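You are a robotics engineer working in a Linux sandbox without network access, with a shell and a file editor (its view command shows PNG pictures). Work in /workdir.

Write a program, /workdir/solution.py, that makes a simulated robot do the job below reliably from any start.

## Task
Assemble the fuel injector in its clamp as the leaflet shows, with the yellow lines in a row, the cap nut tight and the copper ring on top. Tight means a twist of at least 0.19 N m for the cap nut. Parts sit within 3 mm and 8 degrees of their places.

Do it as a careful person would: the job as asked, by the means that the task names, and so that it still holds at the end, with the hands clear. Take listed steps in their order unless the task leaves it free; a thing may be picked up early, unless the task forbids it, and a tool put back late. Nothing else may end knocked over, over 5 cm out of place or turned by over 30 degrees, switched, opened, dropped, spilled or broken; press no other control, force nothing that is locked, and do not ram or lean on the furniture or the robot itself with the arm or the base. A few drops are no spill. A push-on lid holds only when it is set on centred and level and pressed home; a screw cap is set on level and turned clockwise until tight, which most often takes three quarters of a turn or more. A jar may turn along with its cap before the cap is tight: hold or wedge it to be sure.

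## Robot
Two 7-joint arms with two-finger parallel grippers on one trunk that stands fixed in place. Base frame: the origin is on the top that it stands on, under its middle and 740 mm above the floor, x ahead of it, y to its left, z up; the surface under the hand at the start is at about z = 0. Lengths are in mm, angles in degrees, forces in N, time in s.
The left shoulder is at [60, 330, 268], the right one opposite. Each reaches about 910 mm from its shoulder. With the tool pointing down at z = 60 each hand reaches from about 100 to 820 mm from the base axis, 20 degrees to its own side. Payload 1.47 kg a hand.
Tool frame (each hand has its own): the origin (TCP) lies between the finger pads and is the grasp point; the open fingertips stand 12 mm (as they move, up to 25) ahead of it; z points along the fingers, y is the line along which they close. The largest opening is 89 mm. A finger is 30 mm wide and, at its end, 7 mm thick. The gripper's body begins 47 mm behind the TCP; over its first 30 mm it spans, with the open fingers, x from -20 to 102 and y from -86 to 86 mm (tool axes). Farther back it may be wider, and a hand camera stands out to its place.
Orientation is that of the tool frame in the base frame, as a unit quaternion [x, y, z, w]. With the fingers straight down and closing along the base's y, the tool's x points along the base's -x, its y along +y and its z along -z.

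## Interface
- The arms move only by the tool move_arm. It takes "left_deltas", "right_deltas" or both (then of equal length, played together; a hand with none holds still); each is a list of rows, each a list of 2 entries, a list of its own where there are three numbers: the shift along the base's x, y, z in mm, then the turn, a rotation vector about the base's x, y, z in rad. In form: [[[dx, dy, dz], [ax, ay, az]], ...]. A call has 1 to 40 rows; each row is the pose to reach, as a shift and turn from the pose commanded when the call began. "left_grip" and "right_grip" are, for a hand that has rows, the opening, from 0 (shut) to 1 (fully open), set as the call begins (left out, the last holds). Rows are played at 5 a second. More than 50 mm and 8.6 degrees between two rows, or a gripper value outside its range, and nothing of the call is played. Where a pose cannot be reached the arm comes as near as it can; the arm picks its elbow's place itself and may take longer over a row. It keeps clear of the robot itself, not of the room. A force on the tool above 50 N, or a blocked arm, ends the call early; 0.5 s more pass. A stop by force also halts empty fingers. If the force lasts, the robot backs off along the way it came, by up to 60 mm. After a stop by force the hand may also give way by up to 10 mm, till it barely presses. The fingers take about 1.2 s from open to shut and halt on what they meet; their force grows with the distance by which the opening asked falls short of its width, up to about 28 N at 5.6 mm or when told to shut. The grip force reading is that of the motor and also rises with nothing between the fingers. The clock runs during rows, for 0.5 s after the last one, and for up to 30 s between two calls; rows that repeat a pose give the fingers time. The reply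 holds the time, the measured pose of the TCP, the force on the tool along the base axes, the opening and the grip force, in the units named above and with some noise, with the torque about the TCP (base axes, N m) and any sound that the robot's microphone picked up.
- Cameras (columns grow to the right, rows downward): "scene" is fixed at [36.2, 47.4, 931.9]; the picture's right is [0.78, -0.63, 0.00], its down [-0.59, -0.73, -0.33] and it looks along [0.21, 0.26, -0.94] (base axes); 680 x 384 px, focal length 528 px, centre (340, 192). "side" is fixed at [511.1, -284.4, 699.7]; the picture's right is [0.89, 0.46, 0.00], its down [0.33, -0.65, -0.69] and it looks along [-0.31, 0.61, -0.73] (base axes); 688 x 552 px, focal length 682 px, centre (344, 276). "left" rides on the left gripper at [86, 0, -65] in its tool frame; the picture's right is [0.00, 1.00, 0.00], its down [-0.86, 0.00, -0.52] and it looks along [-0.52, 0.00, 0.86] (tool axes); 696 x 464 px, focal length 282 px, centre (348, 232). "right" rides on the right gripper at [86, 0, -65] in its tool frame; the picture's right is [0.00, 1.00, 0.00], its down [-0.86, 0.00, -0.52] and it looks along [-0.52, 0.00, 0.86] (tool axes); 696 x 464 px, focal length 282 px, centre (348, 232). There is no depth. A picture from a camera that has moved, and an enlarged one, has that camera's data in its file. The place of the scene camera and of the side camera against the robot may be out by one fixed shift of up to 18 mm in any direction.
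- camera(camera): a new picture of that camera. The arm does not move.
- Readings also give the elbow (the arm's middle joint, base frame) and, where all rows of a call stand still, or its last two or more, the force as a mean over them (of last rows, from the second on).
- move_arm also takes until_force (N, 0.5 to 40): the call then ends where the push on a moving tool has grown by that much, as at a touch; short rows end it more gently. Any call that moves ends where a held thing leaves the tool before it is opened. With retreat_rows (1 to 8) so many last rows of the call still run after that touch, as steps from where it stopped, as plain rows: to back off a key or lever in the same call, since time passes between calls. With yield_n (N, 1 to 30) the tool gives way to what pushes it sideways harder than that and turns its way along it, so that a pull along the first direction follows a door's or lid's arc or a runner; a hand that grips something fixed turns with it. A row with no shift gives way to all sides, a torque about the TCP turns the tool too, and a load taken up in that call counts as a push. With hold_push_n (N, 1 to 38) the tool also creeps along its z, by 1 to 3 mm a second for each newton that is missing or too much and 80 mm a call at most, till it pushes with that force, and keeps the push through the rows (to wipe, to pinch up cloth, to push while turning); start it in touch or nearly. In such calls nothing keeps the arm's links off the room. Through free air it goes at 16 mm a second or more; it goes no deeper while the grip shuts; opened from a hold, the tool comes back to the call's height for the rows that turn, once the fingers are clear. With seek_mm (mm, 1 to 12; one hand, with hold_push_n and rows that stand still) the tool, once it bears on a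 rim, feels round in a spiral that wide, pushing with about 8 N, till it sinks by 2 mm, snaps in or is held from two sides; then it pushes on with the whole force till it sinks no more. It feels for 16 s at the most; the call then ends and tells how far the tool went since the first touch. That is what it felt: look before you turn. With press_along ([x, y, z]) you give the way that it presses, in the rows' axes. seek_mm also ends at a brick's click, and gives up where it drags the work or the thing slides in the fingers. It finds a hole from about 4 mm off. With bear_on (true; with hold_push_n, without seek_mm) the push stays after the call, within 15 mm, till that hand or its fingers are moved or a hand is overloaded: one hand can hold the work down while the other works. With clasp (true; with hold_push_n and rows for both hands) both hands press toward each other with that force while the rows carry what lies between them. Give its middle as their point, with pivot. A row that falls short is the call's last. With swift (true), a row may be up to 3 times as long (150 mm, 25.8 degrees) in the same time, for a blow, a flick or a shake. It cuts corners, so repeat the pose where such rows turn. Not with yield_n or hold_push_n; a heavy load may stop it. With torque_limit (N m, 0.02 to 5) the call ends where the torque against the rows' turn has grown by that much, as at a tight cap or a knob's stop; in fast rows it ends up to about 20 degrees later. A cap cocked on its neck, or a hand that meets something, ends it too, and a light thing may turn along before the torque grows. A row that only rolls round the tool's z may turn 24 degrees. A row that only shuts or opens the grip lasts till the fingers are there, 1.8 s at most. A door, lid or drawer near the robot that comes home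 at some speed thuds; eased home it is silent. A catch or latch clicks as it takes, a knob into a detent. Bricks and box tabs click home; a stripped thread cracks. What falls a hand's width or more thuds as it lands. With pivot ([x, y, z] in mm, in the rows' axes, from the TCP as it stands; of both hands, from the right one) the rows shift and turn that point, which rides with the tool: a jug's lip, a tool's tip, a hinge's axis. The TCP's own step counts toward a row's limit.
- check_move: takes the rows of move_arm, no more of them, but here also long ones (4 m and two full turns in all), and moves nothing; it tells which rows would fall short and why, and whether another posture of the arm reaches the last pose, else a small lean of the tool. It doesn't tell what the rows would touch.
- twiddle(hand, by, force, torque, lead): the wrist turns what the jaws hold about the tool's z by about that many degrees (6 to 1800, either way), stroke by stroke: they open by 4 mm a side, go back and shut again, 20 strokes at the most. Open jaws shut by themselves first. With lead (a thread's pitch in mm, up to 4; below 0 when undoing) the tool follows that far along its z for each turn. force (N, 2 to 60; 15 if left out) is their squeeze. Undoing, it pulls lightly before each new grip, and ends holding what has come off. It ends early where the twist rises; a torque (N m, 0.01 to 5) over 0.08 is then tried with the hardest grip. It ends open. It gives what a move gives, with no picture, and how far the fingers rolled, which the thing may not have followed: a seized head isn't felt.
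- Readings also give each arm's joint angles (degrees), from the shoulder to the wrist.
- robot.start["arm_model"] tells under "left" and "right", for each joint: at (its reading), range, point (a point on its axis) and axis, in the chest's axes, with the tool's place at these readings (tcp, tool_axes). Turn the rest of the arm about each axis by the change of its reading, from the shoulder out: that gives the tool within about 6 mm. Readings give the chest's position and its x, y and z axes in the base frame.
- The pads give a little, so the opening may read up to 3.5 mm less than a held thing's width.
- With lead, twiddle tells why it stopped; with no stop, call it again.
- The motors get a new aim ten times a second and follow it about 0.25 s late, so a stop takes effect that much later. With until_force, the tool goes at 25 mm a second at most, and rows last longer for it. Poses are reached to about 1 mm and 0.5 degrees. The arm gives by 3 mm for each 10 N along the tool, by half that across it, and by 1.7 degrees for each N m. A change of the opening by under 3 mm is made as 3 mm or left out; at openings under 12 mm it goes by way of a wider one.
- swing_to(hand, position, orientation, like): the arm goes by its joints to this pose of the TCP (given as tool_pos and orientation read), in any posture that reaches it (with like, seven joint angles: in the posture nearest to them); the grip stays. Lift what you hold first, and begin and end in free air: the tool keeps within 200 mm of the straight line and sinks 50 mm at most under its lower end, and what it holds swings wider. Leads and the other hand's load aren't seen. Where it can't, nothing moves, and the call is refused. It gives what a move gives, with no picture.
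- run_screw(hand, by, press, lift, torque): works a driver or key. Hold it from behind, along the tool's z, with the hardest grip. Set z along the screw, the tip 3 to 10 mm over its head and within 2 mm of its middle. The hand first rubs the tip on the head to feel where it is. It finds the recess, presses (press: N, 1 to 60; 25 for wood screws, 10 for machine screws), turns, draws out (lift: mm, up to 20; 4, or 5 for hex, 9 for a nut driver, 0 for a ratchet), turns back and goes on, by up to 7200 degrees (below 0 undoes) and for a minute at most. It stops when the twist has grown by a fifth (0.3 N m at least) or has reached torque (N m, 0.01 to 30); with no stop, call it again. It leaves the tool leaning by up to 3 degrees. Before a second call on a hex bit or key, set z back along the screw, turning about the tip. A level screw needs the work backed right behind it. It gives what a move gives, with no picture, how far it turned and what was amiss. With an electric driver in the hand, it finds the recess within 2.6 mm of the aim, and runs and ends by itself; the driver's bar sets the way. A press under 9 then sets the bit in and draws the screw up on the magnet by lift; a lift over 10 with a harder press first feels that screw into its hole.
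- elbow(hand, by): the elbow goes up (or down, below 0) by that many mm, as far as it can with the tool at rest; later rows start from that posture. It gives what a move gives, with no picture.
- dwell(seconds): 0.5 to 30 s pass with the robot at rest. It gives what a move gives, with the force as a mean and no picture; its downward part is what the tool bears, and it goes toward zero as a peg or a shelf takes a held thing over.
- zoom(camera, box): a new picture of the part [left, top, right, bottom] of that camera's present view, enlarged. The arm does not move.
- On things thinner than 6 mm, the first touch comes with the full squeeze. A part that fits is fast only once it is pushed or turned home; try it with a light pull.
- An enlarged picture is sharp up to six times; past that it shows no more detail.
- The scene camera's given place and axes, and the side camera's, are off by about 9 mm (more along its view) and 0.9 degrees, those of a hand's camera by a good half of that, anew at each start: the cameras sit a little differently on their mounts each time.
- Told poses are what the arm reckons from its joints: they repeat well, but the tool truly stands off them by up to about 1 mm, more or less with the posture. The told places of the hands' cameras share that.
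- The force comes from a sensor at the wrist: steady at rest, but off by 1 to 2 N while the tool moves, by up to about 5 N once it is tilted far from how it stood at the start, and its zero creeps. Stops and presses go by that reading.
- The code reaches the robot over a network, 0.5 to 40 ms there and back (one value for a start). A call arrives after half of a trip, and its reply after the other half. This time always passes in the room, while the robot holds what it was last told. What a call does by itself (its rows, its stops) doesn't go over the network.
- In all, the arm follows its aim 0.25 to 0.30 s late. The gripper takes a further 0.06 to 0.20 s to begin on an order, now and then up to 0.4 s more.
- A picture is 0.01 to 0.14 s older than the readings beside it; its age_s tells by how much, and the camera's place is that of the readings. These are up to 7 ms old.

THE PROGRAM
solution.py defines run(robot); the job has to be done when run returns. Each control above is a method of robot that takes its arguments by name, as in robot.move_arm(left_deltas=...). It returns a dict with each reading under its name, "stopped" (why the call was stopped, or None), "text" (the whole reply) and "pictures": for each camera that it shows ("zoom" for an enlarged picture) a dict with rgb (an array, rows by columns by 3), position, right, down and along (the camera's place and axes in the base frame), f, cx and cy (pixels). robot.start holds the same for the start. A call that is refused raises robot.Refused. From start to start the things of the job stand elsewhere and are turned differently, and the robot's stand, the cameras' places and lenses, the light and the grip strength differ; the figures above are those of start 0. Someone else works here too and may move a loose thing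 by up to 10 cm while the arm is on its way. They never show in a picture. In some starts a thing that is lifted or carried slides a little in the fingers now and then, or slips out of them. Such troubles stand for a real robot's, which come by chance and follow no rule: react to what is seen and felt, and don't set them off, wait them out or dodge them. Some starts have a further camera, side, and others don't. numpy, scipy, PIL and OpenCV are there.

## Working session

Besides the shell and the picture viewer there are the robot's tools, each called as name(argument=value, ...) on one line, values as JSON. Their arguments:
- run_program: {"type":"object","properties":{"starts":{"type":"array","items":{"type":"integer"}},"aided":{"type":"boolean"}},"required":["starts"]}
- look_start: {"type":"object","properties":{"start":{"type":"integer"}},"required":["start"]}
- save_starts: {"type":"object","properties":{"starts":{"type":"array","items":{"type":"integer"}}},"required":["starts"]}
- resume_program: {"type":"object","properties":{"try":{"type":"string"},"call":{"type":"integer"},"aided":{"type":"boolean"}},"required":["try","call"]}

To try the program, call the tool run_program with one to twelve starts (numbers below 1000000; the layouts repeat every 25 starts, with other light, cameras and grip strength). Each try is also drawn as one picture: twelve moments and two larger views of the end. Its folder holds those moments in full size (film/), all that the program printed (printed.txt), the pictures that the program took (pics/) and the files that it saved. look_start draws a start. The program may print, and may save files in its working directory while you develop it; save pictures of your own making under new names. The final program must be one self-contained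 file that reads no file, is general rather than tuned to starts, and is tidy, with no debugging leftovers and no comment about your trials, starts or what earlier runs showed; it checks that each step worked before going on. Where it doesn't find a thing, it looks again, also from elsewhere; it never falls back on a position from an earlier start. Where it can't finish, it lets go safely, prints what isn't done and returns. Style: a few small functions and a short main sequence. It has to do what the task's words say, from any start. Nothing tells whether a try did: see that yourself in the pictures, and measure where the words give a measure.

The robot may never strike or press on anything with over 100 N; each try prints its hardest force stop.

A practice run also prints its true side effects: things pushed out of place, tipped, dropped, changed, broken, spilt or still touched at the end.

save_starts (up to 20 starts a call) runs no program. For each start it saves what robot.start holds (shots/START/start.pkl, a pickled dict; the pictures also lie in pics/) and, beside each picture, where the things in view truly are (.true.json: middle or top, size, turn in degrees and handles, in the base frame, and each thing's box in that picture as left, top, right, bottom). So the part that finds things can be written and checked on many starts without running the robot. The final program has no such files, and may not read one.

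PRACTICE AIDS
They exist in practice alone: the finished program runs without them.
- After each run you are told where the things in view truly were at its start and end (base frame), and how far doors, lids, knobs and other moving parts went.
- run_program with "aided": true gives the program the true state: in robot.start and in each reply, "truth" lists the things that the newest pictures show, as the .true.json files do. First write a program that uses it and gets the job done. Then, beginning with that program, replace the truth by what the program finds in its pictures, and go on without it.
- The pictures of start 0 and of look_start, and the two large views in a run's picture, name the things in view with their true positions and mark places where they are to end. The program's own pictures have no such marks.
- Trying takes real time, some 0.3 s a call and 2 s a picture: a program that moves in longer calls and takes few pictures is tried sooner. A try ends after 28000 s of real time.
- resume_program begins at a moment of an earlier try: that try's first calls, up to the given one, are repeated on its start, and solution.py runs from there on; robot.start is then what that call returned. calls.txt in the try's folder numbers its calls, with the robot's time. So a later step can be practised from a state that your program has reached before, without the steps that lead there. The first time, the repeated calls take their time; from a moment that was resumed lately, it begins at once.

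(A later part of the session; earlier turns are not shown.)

```bash
cd /workdir && cat src/g_site.py src/h_grasp.py
```

```text
SURVEY = (95, 230), (62, 260), (30, 300), (-5, 300), (-40, 300), (-75, 280), (-45, 450)


def turned_to_line(pose, views):
    """The nozzle's pose, turned so that its x axis points at the yellow line on its collar."""
    angles = np.arange(360)
    points = np.array([turn(EZ, angle) @ [r, 0, COLLAR] for angle in angles for r in (11, 13, 15)])
    yellow = shown = 0
    for view in views:
        shows = ~NOZZLE.shape.hides(points, carry(np.linalg.inv(pose), view.pose[:3, 3]))
        blue = sample(view.colour[..., 1], view.project(points, pose)[None])[0] - view.table[1]
        yellow += (shows * np.clip(-3 * blue, 0, 1)).reshape(360, 3).sum(1)
        shown += shows.reshape(360, 3).sum(1)
    yellow = ndimage.gaussian_filter1d(yellow / np.maximum(shown, 1), 8, mode="wrap")
    if yellow.max() < 0.3:
        raise Trouble("its yellow line was not seen")
    return pose @ frame(0, turn(EZ, yellow.argmax()))


def turned_to_hexagon(pose, views):
    """The lying cap nut's pose, with its z axis toward the end that has the grooves and the hexagon."""
    shifts = np.outer(np.arange(-2, 2.1, 0.4), pose[:3, 2])
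    return search(NUT_GROOVES, [pose, pose @ NUT.shape.flip], shifts, views, 0.3)[0][1]


class Bench:
    """The working hand and what it has seen of the table."""

    def __init__(self, hand):
        self.hand, self.body, self.face, self.relief = hand, None, BODY_TOP, Relief(200)
        self.mounted, self.places, self.guesses, self.first_views = [], {}, {}, []

    def seat(self, part):
        return self.body @ frame(part.seat)

    def survey(self, aside=0, astray=None):
        """Looks over the whole table and finds what stands on it; a part that is astray may be anywhere."""
        poses = [self.hand.around(bearing - aside, radius, 330, 0, 20) for bearing, radius in SURVEY]
        self.views = self.pictures(poses, None, 0)
        self.hand.table[:] = table_colour(self.views)
        if self.body is None:
            self.relief = self.hull = Relief.carved(self.views)
            self.find_body()
        self.hull = Relief.carved(self.views)
        keep("survey", self.views, part=astray and PARTS.index(astray))  #DEV
        self.find_fixtures()
        self.astray = astray
        self.take_stock()
        self.first_views = self.first_views or self.views

    def cells(self, least, most, z):
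        """Places at height z in the work area that lie between least and most mm inside something."""
        depth = ndimage.distance_transform_edt(self.hull.heights > 0) * Relief.CELL
        x, y = np.moveaxis(Relief.PLACES, -1, 0)
        chosen = (depth >= least) & (depth <= most) & (x > -50) & (x < 680) & (y > -280) & (y < 820)
        places = Relief.PLACES[::2, ::2][chosen[::2, ::2]]
        return np.c_[places, np.full(len(places), z)]

    def find_body(self):
        """Finds the injector body and, on its top face, the error of the camera's mount."""
        cells = self.cells(8, 70, BODY_TOP)
        sightings = [found for view in self.views for found in search(BODY, [np.eye(4)], cells, [view], 1.5, 2)]

        def support(sighting):
            near = [score for score, pose in sightings if np.linalg.norm(pose - sighting[1]) < 35]
            return np.square([sighting[0], *near]).sum()

        while sightings and max(map(support, sightings)) > 0.15:
            pose = max(sightings, key=support)[1]
            sightings = [(score, other) for score, other in sightings if np.linalg.norm(other - pose) > 35]
            top = pose[:3, 3]
            views = self.inspect(top, 90, 90, 3)
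            bearing, radius = self.hand.polar(pose)[:2]
            views += self.pictures([self.hand.around(bearing + aside * 4000 / radius, max(radius, 190), 250, 40 * aside)
                                    for aside in (1, -1)], top, 90)
            pose, share = calibrate(BODY, pose, views)
            keep("body", views); say("body", pose[:3, 3], heading(pose[:3, 0]), share, self.hand.mount)  #DEV
            if share > 0.55:
                self.body = pose
                return
            self.hand.mount[:] = 0
        raise Trouble("the injector body was not found")

    def find_outline(self, shape, yaws, cells, blur, ways=(0,)):
        poses = [fit(shape, settle(shape, pose, self.views, 3 * blur, np.add.outer(ways, range(-3, 4)).flat),
                     self.views, SLIDES_AND_YAW, (4, 2))[0]
                 for _, pose in search(shape, [frame(0, turn(EZ, yaw)) for yaw in yaws], cells, self.views, blur, 4)]
        if not poses:
            raise Trouble("the parts holder or the leaflet was not found")
        return max(poses, key=lambda pose: likeness(shape, pose, np.zeros((1, 3)), self.views, 0.5))

    def find_fixtures(self):
        cells = self.cells(1, 6, 0)
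        leaflet = self.find_outline(LEAFLET, range(-30, 31, 4), cells[cells[:, 0] > self.body[0, 3]], 5)
        self.holder = self.find_outline(HOLDER, range(0, 180, 5), self.cells(36, 62, 0), 3, (0, 180))
        self.fixtures = Relief()
        for pose, blocks in ((self.body, CLAMP_BLOCKS), (self.holder, HOLDER_BLOCKS), (leaflet, LEAFLET_BLOCKS),
                             (frame(self.hand.shoulder), ARM_BLOCKS)):
            self.fixtures.stand(pose, blocks)

    def chart(self, without=None):
        """The relief of the fixtures, of the parts and of whatever else the survey showed."""
        relief = Relief(np.maximum(self.fixtures.heights, self.unknown))
        for part, pose in self.places.items():
            if part is not without:
                relief.add(carry(pose, part.shape.solid))
        return relief

    def take_stock(self):
        """Notes where each part seems to be; the most distinct ones claim their places first."""
        earlier, self.places, self.unknown = self.places, {part: self.seat(part) for part in self.mounted}, 0
        for part in (*PINS, NEEDLE, RING, SPRING, SLEEVE, NUT, NOZZLE, DISC, THRUST):
            if part not in self.mounted:
                found = self.lookalikes(part) if part is self.astray or not part.slot else []
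                if part is self.astray:
                    found += self.newcomers(part) + [(0.3, earlier.get(part))] * (part in earlier)
                in_slot = [self.holder @ frame(part.slot)] if part.slot else []
                self.guesses[part] = in_slot + distinct(found, part.shape)[:4]
                if self.guesses[part]:
                    self.places[part] = self.guesses[part][0]
        beyond_arm = np.linalg.norm(Relief.PLACES - self.hand.shoulder[:2], axis=-1) > 125
        self.unknown = self.hull.heights * (self.chart().widened(20) == 0) * beyond_arm
        self.relief = self.chart()

    def newcomers(self, part):
        """(score, pose) of the part wherever something has turned up since the first survey."""
        shape, size = part.shape, max(part.shape.height, 2 * part.shape.radius)
        ground = np.dstack([Relief.PLACES, self.fixtures.heights])
        middles = ground + min(shape.radius, shape.height) * EZ
        signs = [cv2.GaussianBlur(sample(view.news(first), view.project(middles)), (0, 0), 1 + size / 8)
                 for view, first in product(self.views, self.first_views) if np.allclose(view.told, first.told, atol=2)]
        if len(signs) < 3:
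            return []
        score = np.sort(signs, axis=0)[-3:-1].mean(0) * (ground[..., 2] < 40) * (ground[..., 0] > -40)
        peaks = (score == ndimage.maximum_filter(score, 25)) & (score > 0.04)
        self.scores = np.sort(score[peaks])[::-1][:3].round(2)  #DEV
        around = square(size / 3, 2)
        clearest = np.argsort(-score[peaks])[:3]
        return [(like + 0.3 * sign, pose) for sign, spot in zip(score[peaks][clearest], ground[peaks][clearest])
                for like, pose in search(shape, sum(part.attitudes(15), []), around + spot, self.views, 1.2)]

    def lookalikes(self, part):
        """(score, pose) of the part wherever the survey shows something of its colour and shape."""
        shape, patch = part.shape, (int(part.shape.radius) | 1,) * 2
        ground = self.chart().widened(0.7 * shape.radius)
        stride = 1 + (shape.radius > 10)
        near = (ground <= 16) & (np.linalg.norm(Relief.PLACES - self.body[:2, 3], axis=-1) < 450)
        cells = np.dstack([Relief.PLACES, ground])[::stride, ::stride]
        solid, votes = near[::stride, ::stride] & (cells[..., 0] > -40), 0
        for view in self.views:
            pixels = view.project(cells + (part.perch + min(shape.height, 2 * shape.radius, 18) - 1) * EZ)
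            solid &= sample(cv2.blur(view.bare, patch), pixels) < 0.6
            coloured = np.max([view.tinted(tint) for tint in np.linspace(part.colour, STEEL, 5)[:3]], 0)
            votes += sample(cv2.blur(coloured, patch), pixels) > 0.25
        on_table = ndimage.minimum_filter(self.hull.heights * (self.fixtures.heights == 0), 25) == 0
        cells = cells[solid & (votes >= 2) & on_table[::stride, ::stride]]
        ways, blur = part.attitudes(10 if part.slot else 20), max(0.7, shape.radius / 12)
        raised_up = search(shape, ways[bool(part.perch)], cells[cells[:, 2] > 0], self.views, blur, 3)
        return (search(shape, sum(ways, []), cells[cells[:, 2] == 0], self.views, blur, 3)
                + [(score - 0.1, pose) for score, pose in raised_up])

    def measure(self, part, guess, views):
        """The part's pose near the guess, whichever way it rests, and how well the views bear it out."""
        shape, middle = part.showing(guess), carry(guess, part.shape.middle)
        levels = self.fixtures.heights[self.fixtures.index(middle + square(16, 8))]
        trials = [(0, 8, levels[12], poses, SHIFTS_AND_YAW if poses[1:] else SHIFTS) for poses in part.attitudes(10)]
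        if shape is not part.shape:
            trials = [(-0.15, 5, part.slot[2], [np.eye(4)], SHIFTS)]
        elif part is self.astray and len(views) > 1:
            tilts = range(0, 91 if shape.reversible else 181, 10)
            trials += [(0.15, 8, level, poses, np.eye(6))
                       for level in set(levels[levels <= 16]) for poses in part.attitudes(10, tilts)]
        fits = []
        for doubt, span, level, poses, free in trials:
            rough = search(shape, poses, square(span, span / 8) + [*middle[:2], level], views, 0.6)[0][1]
            pose, share = fit(shape, rough, views, free, (1.2, 0.7, 0.4, 0.4))
            sunk = shape.bottom(rough) - shape.bottom(pose)
            doubt += max(0, abs(sunk) - 8) / 40
            fits.append((raised(pose, sunk), share + likeness(shape, pose, np.zeros((1, 3)), views, 0.6)[0] - doubt))
        self.fits = sorted((round(f[1], 2) for f in fits), reverse=True)[:3]; self.best = max(f[1] for f in fits)  #DEV
        return max(fits, key=lambda item: item[1])

    def locate(self, part):
        """Looks closely at the places where the part may be, till it is found."""
        loose = {other: pose for other, pose in self.places.items() if other is not part and other not in self.mounted}
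        mistaken = [pose for other, pose in loose.items() if {part, other} == {DISC, NOZZLE}]
        for guess in self.guesses[part] + mistaken:
            middle = carry(guess, part.shape.middle)
            views = self.inspect(middle, 60 + part.shape.height / 2)
            pose, score = self.measure(part, guess, views)
            if np.linalg.norm(carry(pose, part.shape.middle) - middle) > 6:
                pose, score = self.measure(part, pose, views)
            keep(part.name, views); say("locate", part.name, carry(pose, part.shape.middle), pose[2, 2], self.fits, true(part.name))  #DEV
            if score > 0.43 + part.sure / 2:
                if part is NOZZLE and pose[2, 2] > 0.5:
                    pose = turned_to_line(pose, views)
                self.places[part] = turned_to_hexagon(pose, views) if part is NUT and abs(pose[2, 2]) < 0.5 else pose
                for other in loose:
                    if np.linalg.norm(loose[other][:2, 3] - pose[:2, 3]) < 8:
                        del self.places[other]
                self.relief = self.chart()
                return
        raise Trouble("it was not found")

    def forearm_is_clear(self, hinges):
        return self.relief.rise(np.linspace(hinges[3], hinges[4], 8), 60) <= -70

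    def can_reach(self, pose):
        """Whether the arm gets to the pose; near its own base, the way down to it is checked too."""
        hand, joints = self.hand, self.hand.arm.posture(pose)
        way = [raised(pose, rise) for rise in (0, 20, 45)] if hand.polar(pose)[1] < 150 else [pose]
        return (joints is not None and self.forearm_is_clear(hand.arm.posed(joints)[1])
                and not any("no clear" in hand.robot.check_move(**hand.rows([step]))["text"] for step in way))

    def route(self, goal, above):
        """Postures that lead from over the hand to at least so far above the goal, clear of everything; or None."""
        hand, points, room = self.hand, self.hand.points(), 12 + SLIP * bool(len(self.hand.load))

        def crowding(joints):
            tool, hinges = hand.arm.posed(joints)
            blocked = self.relief.rise(carry(tool, points), 14) > -room or not self.forearm_is_clear(hinges)
            return np.inf if blocked or np.hypot(*hinges[3, :2]) < MAST_ROOM - 25 else hand.cramped(tool, points)

        def landings(pose, joints):
            for rise in (0, 15, 30, 50, 75, 100, 130, 170, 220, 280) if joints is not None else ():
                lifted = hand.arm.solve(raised(pose, rise), joints, 0.01)
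                if lifted is not None and crowding(lifted) < np.inf:
                    yield rise, lifted

        pairs = product(landings(hand.aim, np.array(hand.read("joint angles"))),
                        landings(raised(goal, above), hand.arm.posture(goal)))
        for (_, a), (_, b) in sorted(pairs, key=lambda pair: 2 * pair[0][0] + pair[1][0]):
            line, most = np.linspace(a, b, int(np.abs(b - a).max() / 3) + 2), max(crowding(a), crowding(b)) + 2
            if all(crowding(joints) < most for joints in line):
                return line

    def hop(self, goal, above=0.0):
        """Lifts the hand, swings it over the goal and lowers it to so far above; true if it got there."""
        hand, line = self.hand, self.route(goal, above)
        if line is None:
            say("   NOROUTE", hand.polar(hand.aim).round(), hand.polar(goal).round(), np.round(hand.read("joint angles")))  #DEV
            return False
        rise = hand.arm.posed(line[0])[0][2, 3] - hand.aim[2, 3]
        arrived = (rise < 5 or hand.lift(rise, 20)) and hand.follow(line)
        if hand.reply["stopped"]:
            raise Trouble("the arm met something on its way")
        return arrived and self.descend(raised(goal, above))

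    def descend(self, goal):
        """Lowers the hand to the goal, from farther out if the arm's own base is in the way; true if it got there."""
        hand = self.hand
        room = self.relief.rise(carry(hand.outward(goal), hand.points()), 4) < -2
        return hand.move(goal, pace=20) or room and hand.skirt(goal, 20) and hand.move(goal, pace=10)

    def travel(self, goal, above=0.0):
        """Takes the hand to so far above the goal, if need be by way of the open space near where it is or is going."""
        hand = self.hand
        for bearing in (None, *(np.clip(hand.polar(end)[0], -65, 50) for end in (hand.aim, goal))):
            if bearing is not None and not self.hop(hand.around(bearing, 270, 280)):
                hand.park(bearing)
            if self.hop(goal, above):
                return
        raise Trouble("the arm did not get there")

    def withdraw(self):
        """Takes the hand straight up till it is clear of everything."""
        rise = self.relief.rise(carry(self.hand.aim, np.r_[hand_points(0), self.hand.points()]), 14)
        self.hand.lift(np.clip(rise + 15, 1, 120), 12)

    def lookouts(self, point, height, count):
        """Tool poses, well apart in spin, from which the camera has a clear view of the point."""
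        bearing, radius = self.hand.polar(frame(point))[:2]
        points, costs = np.r_[hand_points(0), hand_points(89)], {}
        for spin in range(-135, 136, 15):
            pose = self.hand.eased(self.hand.around(bearing, max(radius, 175), point[2] + height, spin), points)
            rise = max(0, self.relief.rise(carry(pose, points), 14) + 15)
            pose = raised(pose, rise)
            sight = point + np.outer(np.arange(40, 150, 4), unit(carry(pose, CAMERA[:3, 3]) - point))
            x, y, z = carry(np.linalg.inv(pose @ CAMERA), point)
            hidden = self.relief.rise(sight, 8) > 0 or y / z > 0.4
            costs[spin] = (rise + 300 * hidden + 50 * self.hand.cramped(pose, points) + abs(abs(spin) - 45) / 3, pose)
        chosen = []
        for spin in sorted(costs, key=lambda spin: costs[spin][0]):
            if len(chosen) < count and all(abs(spin - other) > 150 / count for other in chosen):
                chosen.append(spin)
        return [costs[spin][1] for spin in sorted(chosen, reverse=bool(self.hand.polar(self.hand.aim)[3] > 0))]

    def pictures(self, poses, point, width):
        """Views of the point from those of the tool poses that the hand gets to."""
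        views = []
        for pose in poses:
            with suppress(Trouble):
                self.travel(pose)
                self.hand.grip(89)
                views.append(self.hand.look(point, width))
        if 2 * len(views) < len(poses):
            raise Trouble("the camera could not be brought there")
        return views

    def inspect(self, point, width, height=115, count=2):
        return self.pictures(self.lookouts(point, height, count), point, width)
TURNS = [frame(0, turn(EZ, yaw)) for yaw in range(0, 360, 15)]


@dataclass
class Grasp:
    cost: float
    width: float
    opening: float
    pick: np.ndarray  # the tool where it takes the part
    held: np.ndarray  # the part in the tool's axes
    goal: np.ndarray  # the part where it is let go

    def tool(self, pose):
        """The tool's pose with the part at this one."""
        return pose @ np.linalg.inv(self.held)


def holds(part, upward):
    """Ways for the pads to lie on a part whose axis points up (1), level (0) or down (-1): each a cost,
    the width between the pads and the tool's pose in the part's axes."""
    free, way_up = (1.5, part.shape.flip) if upward < 0 else (part.free, np.eye(4))
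    line = np.outer(np.arange(max(free, 0) + 0.25, part.shape.height, 0.5), EZ)
    line = line[np.abs(part.shape.depth(carry(way_up, line)) - part.width / 2) < 0.6]
    leans = [lean for lean in range(-126, 127, 9) if (abs(lean) < 50 if upward else abs(lean) > 40)]
    asides = [sign * aside for sign in (1, -1) for aside in (2.2, 3.4, 6, 10, 15, 20, 24)]
    for lean, aside, higher in product(leans, asides, (0, 0.13, 0.27)):
        axes = tool_axes(0, lean)
        lowest = axes @ [-15 if lean > 0 else 15, 0, FINGERTIP]
        hold = frame([aside, 0, free + higher * len(line)] - lowest, axes)
        x, _, z = carry(np.linalg.inv(hold), line).T
        touched = np.hypot(np.maximum(np.abs(x) - 11, 0), np.maximum(np.abs(z - 6) - 15, 0)) < 4
        share = touched.sum() / min(len(line), 56)
        if share > 0.4:
            looseness = 60 * max(0, 1 - share) + 0.4 * abs(x[touched].mean()) + 9 / abs(aside)
            yield looseness + 0.3 * abs(lean) + 20 * higher, part.width, way_up @ hold
    if not upward:
        spans = [(part.shape.height, min(12, part.shape.radius - 1.2))] + [(COLLAR, -10.5)] * (part is NOZZLE)
        for (length, deep), aside, rolled, spun in product(spans, (0, 6, -6, 11, -11), (0, 5, 10), TURNS[::12]):
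            endwise = frame(length / 2 * EZ, turn(EZ, rolled)) @ frame([aside, FINGERTIP - deep, 0], turn(EX, 90))
            yield 10 + 30 * (part is not NUT) + 2 * abs(aside), length, endwise @ spun


def awkwardness(hand, relief, pose, opening, with_fingers=False):
    """A cost for how near the hand is to the things around it and to the ends of its reach."""
    points, (spin, _, roll) = hand_points(opening), hand.polar(pose)[3:]
    placed, in_finger = carry(pose, points), points[:, 2] > -34
    cost = 4 * hand.cramped(pose, points) + 25 * hand.folded(pose) + (spin / 45) ** 2 + 0.4 * abs(roll)
    wrist_out = np.hypot(*(carry(pose, -WRIST * EZ) - hand.shoulder)[:2])
    cost += 0.2 * (1 + pose[2, 2]) * max(0, 250 - wrist_out) + 6 * hand.tried[hand.stance(pose)]
    for margin, weight in ((2, 1000), (4, 30), (8, 10), (14, 4)):
        cost += weight * (relief.rise(placed[~in_finger], margin + 4) > -4
                          or with_fingers and relief.rise(placed[in_finger], margin) > -0.2)
    return cost


def grasps(bench, part, goals):
    """The ways to take the part where it rests and to bring it to one of the (cost, pose) goals, the best first."""
    hand, relief, pose = bench.hand, bench.chart(without=part), bench.places[part]
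    upward, waiting = round(pose[2, 2]), []
    ends = [pose, pose @ part.shape.flip][:1 + part.shape.reversible]
    for least, width, hold in sorted(holds(part, upward), key=lambda item: item[0]):
        while waiting and waiting[-1].cost < least:
            yield waiting.pop()

        @cache
        def endings(turned):
            found = []
            for cost, goal in goals:
                place = goal @ TURNS[turned] @ hold
                if abs(place[2, 1]) < 0.55 and place[2, 2] < 0.6:
                    fall = max(0, 1 - carry(place, hand_points(width))[:, 2].min())
                    place = raised(place, fall)
                    if place[2, 2] < -0.6 or relief.rise(carry(place, hand_points(width + 4)), 2) < 0:
                        cost += 8 * fall + awkwardness(hand, relief, place, width + 8)
                        found.append((cost, raised(goal, fall)))
            return found

        for end, (turned, grip), (gap, doubt) in product(ends, enumerate(TURNS @ hold), ((12, 0), (7, 8))):
            pick, turned = end @ grip, turned * (part.keyed and upward > 0)
            if pick[2, 2] < -0.55 and abs(pick[2, 1]) < 0.55:
                cost = least + doubt + awkwardness(hand, relief, pick, width + gap, True)
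                held = np.linalg.inv(TURNS[turned] @ hold)
                waiting += [Grasp(cost + more, width, width + gap, pick, held, goal)
                            for more, goal in (endings(turned) if cost < 200 else []) if more < 200]
        waiting.sort(key=lambda grasp: -grasp.cost)
    yield from reversed(waiting)


def plan(bench, part, goals):
    """The best grasp whose two ends the arm can reach, or None."""
    hand, unreachable = bench.hand, set()
    hand.grip(part.width + 12)
    for grasp in grasps(bench, part, goals):
        ends = {hand.stance(pose): pose for pose in (grasp.pick, grasp.tool(grasp.goal))}
        if unreachable.isdisjoint(ends) and len(unreachable) < 80:
            unreachable |= {stance for stance, pose in ends.items() if not bench.can_reach(pose)}
            if unreachable.isdisjoint(ends):
                hand.tried.update(ends.keys())
                return grasp


def drags(bench, part):
    """Tool poses with a corner of the shut fingers on the part, the best first, and the shift that draws it clear."""
    hand, relief, place = bench.hand, bench.chart(without=part), bench.places[part]
    solid, ways = carry(place, part.shape.solid), np.array(TURNS)[:, :3, 0]
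    outward = unit((solid.mean(0) - hand.shoulder) * [1, 1, 0])
    if part is NOZZLE and place[2, 2] < 0.5:
        ways = np.outer((1, -1), unit(place[:3, 2] * [1, 1, 0]))  # across its axis it only rocks

    def crowding(shift):
        return sum(np.clip(relief.widened(margin)[relief.index(solid + t * shift)] - solid[:, 2], 0, 6).mean() / t
                   for t, margin in ((0.2, 0), (0.5, 4), (1, 10), (1, 20))) - 0.001 * shift @ outward

    shift = min(28 * ways, key=crowding)
    tops = solid[solid[:, 2] > solid[:, 2].max() - 1.5]
    rear, tops = tops.mean(0) - 0.3 * part.shape.radius * unit(shift), 0.75 * tops + 0.25 * tops.mean(0)
    top = min(tops, key=lambda top: np.linalg.norm(top - rear) - 2 * min(110, (top - hand.shoulder) @ outward))
    poses = [frame(top, tool_axes(side, lean, roll)) @ frame([13 * np.sign(lean), 0, -FINGERTIP])
             for side, lean, roll in product(range(0, 360, 20), (15, -15, 35, -35, 55, -55), (0, 25, -25, 45, -45))]
    costs = [sum(awkwardness(hand, relief, frame(t * shift) @ pose, 0, True) for t in (0, 1)) for pose in poses]
    return [poses[i] for i in np.argsort(costs)[:50] if costs[i] < 500], shift


def seat_goals(bench, part):
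    """Poses at which the part may be let go over its seat; a keyed part has to stand upright first."""
    upright, turns = bench.places[part][2, 2] > 0.99, TURNS
    if part.keyed:
        turns = TURNS[:1] if upright else []
    elif part in PINS and upright:
        turns = TURNS[::12]
    return [(0, raised(bench.seat(part), part.drop) @ turned) for turned in turns]


def free_spots(hand, relief, count):
    """The few roomiest places on the table, well apart, with their x axes pointing away from the arm."""
    room = ndimage.distance_transform_edt(relief.heights == 0) * Relief.CELL
    spots = np.array([hand.around(*place, 0.5) for place in lattice((-70, 70, 4), (290, 400, 15))])
    room, chosen = room[relief.index(spots[:, :3, 3])], []
    while not chosen or len(chosen) < count and room.max() > 45:
        chosen.append(spots[room.argmax()] * [1, -1, -1, 1])
        room[np.linalg.norm(spots[:, :3, 3] - chosen[-1][:3, 3], axis=1) < 120] = 0
    return chosen


def table_goals(bench, part):
    """Poses on a free spot from which the part is easier to take: upright with its line inward, or lying
    with its top outward and room for the hand to lean that way."""
    relief, lying, goals = bench.chart(without=part), bench.places[part][2, 2] < 0.5, []
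    for rank, spot in enumerate(free_spots(bench.hand, relief, 3 if lying and part.keyed else 1)):
        for turned in TURNS:
            goal, outward = spot @ turned, turned[0, 0]
            if not part.slot and part is not THRUST:
                goals.append((60 + 3 * rank + 20 * outward * part.keyed, goal))
            for tilt in part.tilts()[1:1 + lying]:
                retake = awkwardness(bench.hand, relief, goal @ frame([15, 0, 31], tool_axes(0, -33)), 30)
                cost = 60 + 70 * part.keyed + 3 * rank - 10 * outward + min(retake, 60)
                goals += [(cost, goal @ part.shape.tilted(tilt) @ rolled) for rolled in TURNS[::6]]
    return goals
```

```bash
cd /workdir && cat src/i_job.py src/j_main.py
```

```text
def check_hold(hand, grasp):
    excess = hand.width - grasp.width
    if excess < -0.7 * grasp.width:
        hand.load = hand.load[:0]
    if not -2.5 < excess < 2:
        raise Trouble("it is not held properly")


def pick(bench, part, grasp):
    """Takes the part and lifts it."""
    hand, pose = bench.hand, bench.places[part]
    fingertips = carry(grasp.pick, hand_points(grasp.opening))[:, 2].min()
    hand.grip(grasp.opening)
    bench.travel(grasp.pick, carry(pose, part.shape.solid)[:, 2].max() + 13 - fingertips)
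    view = hand.look(carry(pose, part.shape.middle), 60 + part.shape.height / 2)
    seen, share = fit(part.showing(pose), pose, [view], SHIFTS[:2], (1.5, 0.8, 0.5))
    keep("hover", [view]); say(" hover", share, (seen - pose)[:2, 3], hand.polar(grasp.pick), hand.polar(grasp.tool(grasp.goal))[3:], grasp.cost)  #DEV
    if share < 0.45 * part.sure:
        raise Trouble("it is no longer where it was")
    hand.move(grasp.pick, pace=3, until_force=6)
    if hand.pose[2, 3] > grasp.pick[2, 3] + 2:
        raise Trouble("the fingers met something on the way down")
    hand.home_in(grasp.pick)
    hand.grip(0)
    check_hold(hand, grasp)
    off = between(np.eye(4), np.linalg.inv(grasp.pick) @ hand.pose) * [1, 0, 1, 0, 1, 0]
    grasp.held = np.linalg.inv(nudged(np.eye(4), off)) @ grasp.held
    say(" gripped", hand.width, off, hand.read("contact_force"), hand.robot.n); hand.robot.watch(hand, part, grasp.held)  #DEV
    keep("grip", [hand.look(carry(hand.pose @ grasp.held, part.shape.middle), 90)], tool=hand.pose, held=grasp.held, part=PARTS.index(part))  #DEV
    del bench.places[part]
    bench.relief, hand.load = bench.chart(), carry(grasp.held, part.shape.rim[0])
    hand.move(raised(grasp.pick, 16), pace=6)
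    check_hold(hand, grasp)


def release(bench, part, pose):
    """Lets the part go, so that it comes to rest at the pose, and takes the hand off it."""
    hand = bench.hand
    hand.load = hand.load[:0]
    hand.grip(hand.width + 8)
    bench.places[part], bench.guesses[part] = pose, [pose]
    bench.relief = bench.chart()
    bench.withdraw()


def approach(bench, place, above):
    """Brings the held part to so far above the place, the last of the way by feel, in case it has slid."""
    bench.travel(place, above + SLIP)
    if bench.hand.move(raised(place, above), pace=3, until_force=5):
        bench.hand.home_in(raised(place, above))


def set_down(bench, part, grasp, place):
    approach(bench, place, 16)
    bench.hand.move(place, pace=2.5, until_force=4)
    release(bench, part, bench.hand.pose @ grasp.held)


def drag_clear(bench, part):
    """Draws the part away from whatever is beside it, under a fingertip."""
    hand, (poses, shift), push = bench.hand, drags(bench, part), 8 if part in (DISC, NOZZLE, NUT) else 3
    hand.grip(0)
    for pose in filter(bench.can_reach, poses):
        hand.tried[hand.stance(pose)] += 1
        bench.travel(pose, 10)
        hand.move(raised(pose, -4), pace=2, until_force=3)
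        hand.move(frame(shift) @ hand.aim, pace=2.5, hold_push_n=push, press_along=[0, 0, -1])
        hand.aim = hand.pose
        hand.robot.camera(camera="left"); say(" DRAGGED", shift, hand.polar(pose), between(pose, hand.pose)[:3], true(part.name))  #DEV
        return


def fetch(bench, part):
    """Finds the part and takes it in a way that suits its seat; if it lies badly, it is first laid elsewhere."""
    for last in (False, False, True):
        bench.locate(part)
        grasp = plan(bench, part, seat_goals(bench, part) + ([] if last else table_goals(bench, part)))
        if grasp is None:
            drag_clear(bench, part)
            raise Trouble("the fingers could not get round it")
        pick(bench, part, grasp)
        if grasp.goal[2, 3] > BODY_TOP / 2:
            return grasp
        set_down(bench, part, grasp, grasp.tool(grasp.goal))
        say(" RELAID", true(part.name))  #DEV


def lower(hand, part, grasp, place):
    """Lowers the held part to the place. Where it meets a rim, a close fit is felt in and others are tried aside."""
    level, close_fit = raised(hand.aim, place[2, 3] - hand.pose[2, 3]), part in (SLEEVE, SPRING, THRUST)

    def is_in():
        return hand.pose[2, 3] < place[2, 3] + part.slack

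    for i in range(5 if close_fit else 10):
        aside = frame(turn(EZ, 137.5 * i) @ EX * (0.3 if close_fit else 0.7) * np.sqrt(i)) @ level
        if i:
            hand.move(raised(aside, hand.pose[2, 3] - aside[2, 3] + 1))
        if not hand.move(aside, pace=2.5, until_force=5) and close_fit and i and not is_in():
            hand.play([hand.aim] * 2, hold_push_n=6, seek_mm=4, press_along=[0, 0, -1])
            say("  seek", hand.reply["text"][-130:].replace("\n", " "))  #DEV
            hand.aim = hand.pose
            hand.play([raised(hand.aim, 0.7)])
        say("  peck", between(place, hand.pose)[:3], true(part.name))  #DEV
        check_hold(hand, grasp)
        if is_in():
            return
        hand.move(raised(hand.aim, 11), pace=4, until_force=20)
        if hand.reply["stopped"] and part is NUT:
            return  # its thread has caught
    raise Trouble("it would not go in")


def press(hand, home, force):
    """Pushes down toward home with up to that force, steering against the arm's outward give, and eases off."""
    aim, inward = hand.aim, unit((hand.shoulder - home[:3, 3])[:2])
    for _ in range(24):
        felt, miss = np.array(hand.read("contact_force")), between(hand.pose, home)
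        if felt[2] > force or miss[2] > 0:
            break
        aim = nudged(aim, [*(0.2 * felt[:2] + 0.7 * miss[:2] + 0.5 * inward), -2, 0, 0, 0])
        hand.play([aim])
        if hand.reply["stopped"]:
            break
        hand.aim = aim
    say("  press", _, -miss[:3], felt, true("dowel pin"))  #DEV
    hand.move(raised(home, -miss[2]), pace=4)


def insert(bench, part, grasp):
    """Sets the held part in its seat; if it does not go in, it is put back."""
    hand, place = bench.hand, grasp.tool(grasp.goal)
    try:
        approach(bench, place, bench.relief.rise(carry(place, hand.load), 10) + 5)
        check_hold(hand, grasp)
        keep("held", [hand.look(carry(hand.pose @ grasp.held, part.shape.middle), 90)], tool=hand.pose, held=grasp.held, body=bench.body, part=PARTS.index(part)); say(" entry", carry(hand.pose @ grasp.held, part.shape.middle), true(part.name), hand.robot.n)  #DEV
        lower(hand, part, grasp, raised(place, 6) if part in PINS else place)
    except Trouble:
        if len(hand.load):
            set_down(bench, part, grasp, grasp.pick)
        raise
    if part in PINS:
        press(hand, raised(place, -2), 22)
    bench.mounted.append(part)
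    release(bench, part, bench.seat(part))


def touch(bench, point):
    """Brings the shut fingers down on the point; gives the tool's pose at the touch."""
    hand = bench.hand
    pose = hand.eased(frame(point + FINGERTIP * EZ, tool_axes(heading(point - hand.shoulder))), hand_points(0))
    hand.grip(0)
    bench.travel(pose, 8)
    hand.home_in(raised(pose, 8))
    if hand.move(raised(pose, -8), pace=1.5, until_force=3):
        raise Trouble("nothing was felt where it should be")
    say("  touch", between(pose, hand.pose)[:3], hand.read("contact_force"), hand.polar(pose)[4])  #DEV
    return raised(pose, hand.pose[2, 3] - pose[2, 3])


def feel_face(bench):
    """The height of the body's top as the fingertips feel it."""
    pose = touch(bench, bench.body[:3, 3])
    bench.withdraw()
    return carry(pose, [12, 0, FINGERTIP])[2]


def set_upright(bench, pin):
    """Pinches the pin's top from two sides in turn."""
    hand, top = bench.hand, raised(bench.seat(pin), pin.shape.height)
    hand.move(raised(hand.aim, 6))
    hand.grip(17)
    for sides in ((0, 180), (90, -90)):
        poses = [hand.eased(top @ frame((FINGERTIP - 7) * EZ, tool_axes(side)), hand_points(17)) for side in sides]
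        pose = min(poses, key=lambda pose: awkwardness(hand, bench.relief, pose, 17))
        bench.travel(pose, 15)
        if hand.move(pose, pace=3, until_force=5):
            hand.home_in(pose)
            hand.grip(0)
            hand.grip(17)
            say("  pinch", true("dowel pin"))  #DEV
        hand.move(raised(pose, 15))


def drive_home(bench, pin):
    """Presses the pin in with the fingertips till it stands out no more than it should."""
    top = carry(bench.seat(pin), 2 * pin.shape.middle)
    for force in (24, 33, 42, 42, 0):
        pose = touch(bench, top)
        excess = carry(pose, FINGERTIP * EZ)[2] - bench.face - (top[2] - BODY_TOP)
        say("  excess", excess)  #DEV
        if excess < (0.7 if force else 1.5):
            return bench.withdraw()
        press(bench.hand, raised(pose, -excess - 0.5), force)
        set_upright(bench, pin)
    raise Trouble("it would not go home")


def straighten_pins(bench):
    """Sets right each pin that is seen to lean."""
    views = bench.inspect(carry(bench.body, 20 * EZ), 90, 70)
    for pin in PINS:
        pose, share = fit(pin.shape.above(pin.hidden), bench.seat(pin), views, np.eye(6)[:5], (1.5, 0.8, 0.5, 0.4))
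        say("  lean", carry(pose - bench.seat(pin), 2 * pin.shape.middle), share, true("dowel pin"))  #DEV
        if share < 0.45 or np.hypot(*carry(pose - bench.seat(pin), 2 * pin.shape.middle)[:2]) > 1.1:
            set_upright(bench, pin)
            drive_home(bench, pin)


def tighten(bench):
    """Screws the cap nut down till the twist is reached."""
    hand = bench.hand
    pose = hand.around(*hand.polar(raised(bench.body, 35))[:3])
    pose = raised(pose, 12 * hand.folded(pose))
    hand.grip(NUT.width + 14)
    bench.travel(pose, 45)
    if not hand.move(pose, pace=5, until_force=6):
        raise Trouble("the fingers do not go round it")
    hand.home_in(pose)
    for _ in range(5):
        hand.reply = hand.robot.twiddle(hand=hand.name, by=1800, force=25, torque=TIGHT, lead=1.5)
        hand.aim = hand.pose
        say(" twiddle", hand.reply["fingers rolled"], hand.pose[:3, 3], true("cap nut"), true("nozzle"), true("stop disc"), hand.robot.n)  #DEV
        say("   text", hand.reply["text"].replace("\n", " | "))  #DEV
        if "twist" in (hand.reply["stopped"] or ""):
            return bench.withdraw()
    raise Trouble("it did not get tight")


def evidence(bench, part):
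    """How clearly the part shows in its seat: about 1 or more where it is there."""
    hand, seat, shape = bench.hand, bench.seat(part), part.shape
    top = carry(seat, 2 * shape.middle)
    if part in (SLEEVE, SPRING):
        over = [bench.body @ frame(135 * EZ, tool_axes(side)) @ frame(-CAMERA[:3, 3]) for side in range(0, 360, 15)]
        views = bench.pictures([min(over, key=lambda pose: awkwardness(hand, bench.relief, pose, 89))], top, 50)
    else:
        views = bench.inspect(top, 90, 70)
    pose, share = fit(shape.above(part.hidden), seat, views, SHIFTS[:len(views) + 1], (1.5, 0.8, 0.5))
    face = top + 0.82 * shape.radius * np.array(TURNS)[:, :3, 0]
    colour = np.median([sample(view.colour, view.project(face)[None]) for view in views], (0, 1, 2)) - hand.table
    beneath = BLUE if part is THRUST else STEEL
    tint = np.subtract(part.colour, beneath)
    keep("set", views, body=bench.body, part=PARTS.index(part)); say(" set", share / part.sure, (pose - seat)[:3, 3], colour[:2].round(2), true(part.name), hand.robot.n)  #DEV
    return share / part.sure * ((colour[:2] - beneath - 0.3 * tint) @ tint >= 0 and np.linalg.norm(pose - seat) < 3)


def mount(bench, part):
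    """Takes the part to its seat, makes it fast there and checks it."""
    if part not in bench.mounted:
        if part is DISC:
            straighten_pins(bench)
        insert(bench, part, fetch(bench, part))
    if part in PINS:
        drive_home(bench, part)
    if part is NUT:
        tighten(bench)
    if evidence(bench, part) < 0.7:
        raise Trouble("it does not show in its seat")
    if part is THRUST:
        bench.face = feel_face(bench)
def let_go(bench):
    """Sets down whatever the fingers still hold, opens them and takes them clear."""
    hand = bench.hand
    if len(hand.load):
        hand.move(raised(hand.aim, -carry(hand.aim, hand.points())[:, 2].min()), pace=4, until_force=4)
        hand.load = hand.load[:0]
    hand.grip(hand.width + 8)
    bench.withdraw()


def look_again(bench, part, attempt):
    """Finds out how things stand after a mishap with the part; every other time from other places."""
    if bench.places:
        least = 0.7 if part in bench.mounted else 1.15
        bench.mounted = PARTS[:PARTS.index(part) + int(evidence(bench, part) > least)]
    bench.survey(0 if attempt % 2 else 3 * attempt, part)


def persist(bench, part):
    """Mounts the part, trying anew after a mishap; true if it is done."""
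    bench.hand.tried.clear()
    for attempt in range(10):
        try:
            if attempt:
                look_again(bench, part, attempt)
            elif not bench.places:
                bench.survey()
            mount(bench, part)
            return True
        except (Trouble, bench.hand.robot.Refused) as trouble:
            print(f"The {part.name}: {trouble}.")
            say("TROUBLE", part.name, trouble, bench.hand.polar(bench.hand.pose), bench.hand.width, true(part.name), bench.hand.robot.n)  #DEV
            with suppress(Trouble):
                let_go(bench)
    return False


def run(robot):
    robot = Spy(robot)  #DEV
    Hand(robot, "right").park(-16)
    bench = Bench(Hand(robot, "left"))
    for done, part in enumerate(PARTS):
        if not persist(bench, part):
            print("Not mounted:", ", ".join(part.name for part in PARTS[done:]))
            return
    bench.hand.move(raised(bench.hand.aim, 60))
    print("The injector is assembled and its cap nut is tight.")
    say("real", time.time() - T0, robot.n)  #DEV
```

run_program(starts=[3014,3015,3016,3018,3019,3020])

```text
start 3014: the program ran to its end; ended at 1016 s after 669 calls; force stops 0; side effects: none; picture: runs/061_start3014/film.png
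truly, at the start (base frame, mm): spacer sleeve middle [399.0, 160.0, 7.0], turned 16.0 degrees; spring middle [390.0, 200.0, 16.0], turned -169.0 degrees; thrust piece middle [326.0, 319.0, 20.0], turned 161.0 degrees; dowel pin middle [291.0, 478.0, 19.0], turned -133.0 degrees; dowel pin middle [257.0, 441.0, 19.0], turned -133.0 degrees; stop disc middle [209.0, 316.0, 6.0], turned -38.0 degrees; nozzle needle middle [325.0, 514.0, 31.0], turned -133.0 degrees; nozzle middle [417.0, 365.0, 30.0], turned 170.0 degrees; copper ring middle [377.0, 89.0, 18.0], turned -115.0 degrees; cap nut middle [295.0, 131.0, 22.0], turned -152.0 degrees; ring peg middle [377.0, 89.0, 11.0], turned -115.0 degrees; valve bonnet middle [285.0, -149.0, 23.0], turned -101.0 degrees; injector leaflet middle [614.0, 285.0, 133.0], turned -99.0 degrees; corroded disc middle [386.0, -209.0, 37.0], turned -101.0 degrees
truly, at the end (base frame, mm): spacer sleeve middle [340.0, 258.0, 51.0], turned 50.0 degrees; spring middle [341.0, 258.0, 73.0], turned -155.0 degrees; thrust piece middle [341.0, 258.0, 90.0], turned 72.0 degrees; dowel pin middle [339.0, 270.0, 105.0], turned -174.0 degrees; dowel pin middle [334.0, 246.0, 105.0], turned -175.0 degrees; stop disc middle [341.0, 257.0, 106.0], turned -100.0 degrees; nozzle needle middle [341.0, 257.0, 127.0], turned -178.0 degrees; nozzle middle [341.0, 258.0, 142.0], turned -101.0 degrees; copper ring middle [341.0, 258.0, 144.0], turned -95.0 degrees; cap nut middle [341.0, 258.0, 112.0], turned -122.0 degrees; ring peg middle [377.0, 89.0, 11.0], turned -115.0 degrees; injector leaflet middle [614.0, 285.0, 133.0], turned -99.0 degrees; parts holder middle [312.0, 459.0, 14.0], turned -133.0 degrees; valve leaflet middle [497.0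, -504.0, 133.0], turned -101.0 degrees; new disc middle [250.0, -280.0, 37.0], turned -101.0 degrees; corroded disc middle [386.0, -209.0, 37.0], turned -101.0 degrees
The stop disc: it slipped out of the fingers.
The stop disc: it is no longer where it was.
The nozzle needle: it was not found.
The injector is assembled and its cap nut is tight.

start 3015: the program ran to its end; ended at 805 s after 534 calls; force stops 0; side effects: none; picture: runs/061_start3015/film.png
truly, at the start (base frame, mm): spacer sleeve middle [415.0, 521.0, 7.0], turned 171.0 degrees; spring middle [307.0, 500.0, 16.0], turned 15.0 degrees; thrust piece middle [473.0, 137.0, 10.0], turned 91.0 degrees; dowel pin middle [447.0, 458.0, 19.0], turned -96.0 degrees; dowel pin middle [442.0, 408.0, 19.0], turned -96.0 degrees; stop disc middle [215.0, 338.0, 6.0], turned -161.0 degrees; nozzle needle middle [452.0, 507.0, 31.0], turned -96.0 degrees; nozzle middle [218.0, 239.0, 30.0], turned 109.0 degrees; copper ring middle [311.0, 130.0, 18.0], turned -76.0 degrees; cap nut middle [446.0, 201.0, 22.0], turned -167.0 degrees; ring peg middle [311.0, 130.0, 11.0], turned -76.0 degrees; valve bonnet middle [343.0, -149.0, 23.0], turned -97.0 degrees; injector leaflet middle [630.0, 206.0, 133.0], turned -92.0 degrees; parts holder middle [475.0, 455.0, 14.0], turned -96.0 degrees; corroded disc middle [447.0, -202.0, 37.0], turned -97.0 degrees; new disc middle [317.0, -282.0, 37.0], turned -97.0 degrees
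truly, at the end (base frame, mm): spacer sleeve middle [372.0, 259.0, 51.0], turned -174.0 degrees; spring middle [371.0, 260.0, 73.0], turned -19.0 degrees; thrust piece middle [371.0, 261.0, 90.0], turned 140.0 degrees; dowel pin middle [369.0, 273.0, 105.0], turned -118.0 degrees; dowel pin middle [366.0, 249.0, 105.0], turned -117.0 degrees; stop disc middle [372.0, 260.0, 106.0], turned -97.0 degrees; nozzle needle middle [371.0, 260.0, 127.0], turned -132.0 degrees; nozzle middle [372.0, 260.0, 142.0], turned -94.0 degrees; copper ring middle [372.0, 260.0, 144.0], turned -38.0 degrees; cap nut middle [372.0, 260.0, 112.0], turned 21.0 degrees; ring peg middle [311.0, 130.0, 11.0], turned -76.0 degrees; injector leaflet middle [630.0, 206.0, 133.0], turned -92.0 degrees; parts holder middle [475.0, 455.0, 14.0], turned -96.0 degrees; new disc middle [317.0, -282.0, 37.0], turned -97.0 degrees; valve leaflet middle [578.0, -490.0, 133.0], turned -97.0 degrees; corroded disc middle [447.0, -202.0, 37.0], turned -97.0 degrees
The cap nut: it was not found.
The injector is assembled and its cap nut is tight.

start 3016: the program ran to its end; ended at 1787 s after 1049 calls; force stops 0; side effects: none; picture: runs/061_start3016/film.png
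truly, at the start (base frame, mm): spacer sleeve middle [496.0, 532.0, 7.0], turned -2.0 degrees; spring middle [522.0, 210.0, 16.0], turned -96.0 degrees; thrust piece middle [512.0, 90.0, 10.0], turned -39.0 degrees; dowel pin middle [313.0, 410.0, 19.0], turned -126.0 degrees; dowel pin middle [283.0, 370.0, 19.0], turned -126.0 degrees; stop disc middle [515.0, 258.0, 6.0], turned 102.0 degrees; nozzle needle middle [342.0, 451.0, 31.0], turned -126.0 degrees; nozzle middle [369.0, 117.0, 30.0], turned 100.0 degrees; copper ring middle [256.0, 11.0, 18.0], turned -132.0 degrees; cap nut middle [269.0, 130.0, 22.0], turned 154.0 degrees; parts holder middle [335.0, 394.0, 14.0], turned -126.0 degrees; ring peg middle [256.0, 11.0, 11.0], turned -132.0 degrees; injector leaflet middle [648.0, 124.0, 133.0], turned -99.0 degrees; valve bonnet middle [345.0, -174.0, 23.0], turned -100.0 degrees; corroded disc middle [447.0, -232.0, 37.0], turned -100.0 degrees
truly, at the end (base frame, mm): spacer sleeve middle [394.0, 234.0, 51.0], turned -60.0 degrees; spring middle [393.0, 233.0, 73.0], turned -46.0 degrees; thrust piece middle [393.0, 233.0, 90.0], turned 9.0 degrees; dowel pin middle [391.0, 246.0, 105.0], turned -152.0 degrees; dowel pin middle [387.0, 222.0, 105.0], turned -151.0 degrees; stop disc middle [393.0, 234.0, 106.0], turned -99.0 degrees; nozzle needle middle [393.0, 234.0, 127.0], turned -166.0 degrees; nozzle middle [394.0, 233.0, 142.0], turned -98.0 degrees; copper ring middle [393.0, 234.0, 144.0], turned -153.0 degrees; cap nut middle [393.0, 234.0, 112.0], turned -91.0 degrees; parts holder middle [335.0, 394.0, 14.0], turned -126.0 degrees; injector leaflet middle [648.0, 124.0, 133.0], turned -99.0 degrees; new disc middle [313.0, -306.0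, 37.0], turned -100.0 degrees; ring peg middle [256.0, 11.0, 11.0], turned -132.0 degrees; valve leaflet middle [564.0, -525.0, 133.0], turned -100.0 degrees; corroded disc middle [447.0, -232.0, 37.0], turned -100.0 degrees
The thrust piece: it was not found.
The thrust piece: it was not found.
The thrust piece: it was not found.
The thrust piece: it was not found.
The thrust piece: the camera could not be brought there.
The stop disc: it would not go in.
The copper ring: it slipped out of the fingers.
The injector is assembled and its cap nut is tight.

start 3018: the program ran to its end; ended at 902 s after 607 calls; force stops 0; side effects: none; picture: runs/061_start3018/film.png
truly, at the start (base frame, mm): spacer sleeve middle [373.0, 284.0, 7.0], turned 57.0 degrees; spring middle [419.0, 454.0, 16.0], turned 28.0 degrees; thrust piece middle [423.0, 164.0, 10.0], turned 11.0 degrees; dowel pin middle [193.0, 510.0, 19.0], turned -116.0 degrees; dowel pin middle [171.0, 465.0, 19.0], turned -116.0 degrees; stop disc middle [435.0, 313.0, 6.0], turned -19.0 degrees; nozzle needle middle [215.0, 555.0, 31.0], turned -116.0 degrees; nozzle middle [195.0, 355.0, 30.0], turned -6.0 degrees; copper ring middle [238.0, 161.0, 18.0], turned -109.0 degrees; cap nut middle [191.0, 246.0, 22.0], turned 60.0 degrees; injector leaflet middle [575.0, 215.0, 133.0], turned -93.0 degrees; corroded disc middle [393.0, -131.0, 37.0], turned -95.0 degrees; valve bonnet middle [287.0, -82.0, 23.0], turned -95.0 degrees; parts holder middle [218.0, 498.0, 14.0], turned -116.0 degrees; ring peg middle [238.0, 161.0, 11.0], turned -109.0 degrees; new disc middle [265.0, -215.0, 37.0], turned -95.0 degrees
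truly, at the end (base frame, mm): spacer sleeve middle [303.0, 328.0, 51.0], turned 77.0 degrees; spring middle [303.0, 329.0, 73.0], turned 6.0 degrees; thrust piece middle [303.0, 328.0, 90.0], turned 52.0 degrees; dowel pin middle [298.0, 317.0, 105.0], turned -167.0 degrees; stop disc middle [303.0, 329.0, 106.0], turned -95.0 degrees; nozzle needle middle [303.0, 329.0, 127.0], turned -180.0 degrees; nozzle middle [303.0, 329.0, 142.0], turned -95.0 degrees; copper ring middle [303.0, 329.0, 144.0], turned -70.0 degrees; cap nut middle [303.0, 328.0, 112.0], turned 161.0 degrees; ring peg middle [238.0, 161.0, 11.0], turned -109.0 degrees; parts holder middle [218.0, 498.0, 14.0], turned -116.0 degrees; valve leaflet middle [532.0, -415.0, 133.0], turned -95.0 degrees; injector leaflet middle [575.0, 215.0, 133.0], turned -93.0 degrees; new disc middle [265.0, -215.0, 37.0], turned -95.0 degrees; scrap tray middle [242.0, -595.0, 15.0], turned -95.0 degrees; corroded disc middle [393.0, -131.0, 37.0], turned -95.0 degrees
The dowel pin: it was not found.
The dowel pin: it slipped out of the fingers.
The nozzle: it is no longer where it was.
The injector is assembled and its cap nut is tight.

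start 3019: the program ran to its end; ended at 1829 s after 1143 calls; force stops 0; side effects: none; picture: runs/061_start3019/film.png
truly, at the start (base frame, mm): spacer sleeve middle [416.0, 442.0, 7.0], turned -83.0 degrees; spring middle [176.0, 543.0, 16.0], turned -42.0 degrees; thrust piece middle [213.0, 154.0, 10.0], turned -123.0 degrees; dowel pin middle [288.0, 504.0, 19.0], turned -110.0 degrees; dowel pin middle [271.0, 457.0, 19.0], turned -110.0 degrees; stop disc middle [338.0, 204.0, 6.0], turned 158.0 degrees; nozzle needle middle [305.0, 551.0, 31.0], turned -110.0 degrees; nozzle middle [288.0, 146.0, 30.0], turned 76.0 degrees; copper ring middle [245.0, 59.0, 18.0], turned -67.0 degrees; cap nut middle [171.0, 382.0, 22.0], turned 129.0 degrees; corroded disc middle [390.0, -142.0, 37.0], turned -94.0 degrees; valve bonnet middle [283.0, -96.0, 23.0], turned -94.0 degrees; ring peg middle [245.0, 59.0, 11.0], turned -67.0 degrees; injector leaflet middle [556.0, 288.0, 133.0], turned -91.0 degrees; parts holder middle [314.0, 495.0, 14.0], turned -110.0 degrees; new disc middle [265.0, -230.0, 37.0], turned -94.0 degrees
truly, at the end (base frame, mm): spacer sleeve middle [289.0, 315.0, 51.0], turned -156.0 degrees; spring middle [289.0, 314.0, 73.0], turned -126.0 degrees; thrust piece middle [289.0, 314.0, 90.0], turned -81.0 degrees; dowel pin middle [285.0, 327.0, 105.0], turned -145.0 degrees; dowel pin middle [283.0, 303.0, 105.0], turned -21.0 degrees; stop disc middle [289.0, 314.0, 106.0], turned -94.0 degrees; nozzle needle middle [289.0, 314.0, 127.0], turned -157.0 degrees; nozzle middle [179.0, 655.0, 13.0], turned -51.0 degrees; copper ring middle [245.0, 59.0, 18.0], turned -67.0 degrees; cap nut middle [171.0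, 382.0, 22.0], turned 129.0 degrees; parts holder middle [313.0, 494.0, 14.0], turned -110.0 degrees; valve leaflet middle [537.0, -422.0, 133.0], turned -94.0 degrees; new disc middle [265.0, -230.0, 37.0], turned -94.0 degrees; scrap tray middle [251.0, -610.0, 15.0], turned -94.0 degrees; corroded disc middle [390.0, -142.0, 37.0], turned -94.0 degrees
The dowel pin: it slipped out of the fingers.
The dowel pin: it slipped out of the fingers.
The nozzle: it slipped out of the fingers.
The nozzle: it slipped out of the fingers.
The nozzle: it was not found.
The nozzle: it was not found.
The nozzle: the camera could not be brought there.
The nozzle: the camera could not be brought there.
The nozzle: the camera could not be brought there.
The nozzle: it was not found.
The nozzle: the camera could not be brought there.
The nozzle: it was not found.
Not mounted: nozzle, cap nut, copper ring

start 3020: the program ran to its end; ended at 631 s after 431 calls; force stops 0; side effects: none; picture: runs/061_start3020/film.png
truly, at the start (base frame, mm): spacer sleeve middle [383.0, 472.0, 23.0], turned -16.0 degrees; spring middle [199.0, 597.0, 16.0], turned -90.0 degrees; thrust piece middle [211.0, 368.0, 10.0], turned -64.0 degrees; dowel pin middle [305.0, 541.0, 19.0], turned -83.0 degrees; dowel pin middle [311.0, 491.0, 19.0], turned -83.0 degrees; stop disc middle [208.0, 295.0, 6.0], turned 122.0 degrees; nozzle needle middle [300.0, 590.0, 31.0], turned -83.0 degrees; nozzle middle [326.0, 163.0, 30.0], turned -70.0 degrees; copper ring middle [225.0, 223.0, 18.0], turned -108.0 degrees; cap nut middle [391.0, 407.0, 22.0], turned -118.0 degrees; injector leaflet middle [562.0, 249.0, 133.0], turned -93.0 degrees; valve bonnet middle [317.0, -75.0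, 23.0], turned -91.0 degrees; corroded disc middle [426.0, -117.0, 37.0], turned -91.0 degrees; ring peg middle [225.0, 223.0, 11.0], turned -108.0 degrees
truly, at the end (base frame, mm): spacer sleeve middle [303.0, 335.0, 51.0], turned -64.0 degrees; thrust piece middle [303.0, 335.0, 90.0], turned -83.0 degrees; dowel pin middle [299.0, 347.0, 105.0], turned -129.0 degrees; dowel pin middle [299.0, 323.0, 105.0], turned -114.0 degrees; stop disc middle [303.0, 335.0, 106.0], turned -91.0 degrees; nozzle needle middle [304.0, 335.0, 127.0], turned -127.0 degrees; nozzle middle [303.0, 335.0, 142.0], turned -91.0 degrees; copper ring middle [304.0, 335.0, 144.0], turned -77.0 degrees; cap nut middle [303.0, 335.0, 112.0], turned -105.0 degrees; ring peg middle [225.0, 223.0, 11.0], turned -108.0 degrees; injector leaflet middle [562.0, 249.0, 133.0], turned -93.0 degrees; parts holder middle [333.0, 544.0, 14.0], turned -83.0 degrees; valve leaflet middle [586.0, -389.0, 133.0], turned -91.0 degrees; new disc middle [305.0, -210.0, 37.0], turned -91.0 degrees; scrap tray middle [309.0, -590.0, 15.0], turned -91.0 degrees
The injector is assembled and its cap nut is tight.
```

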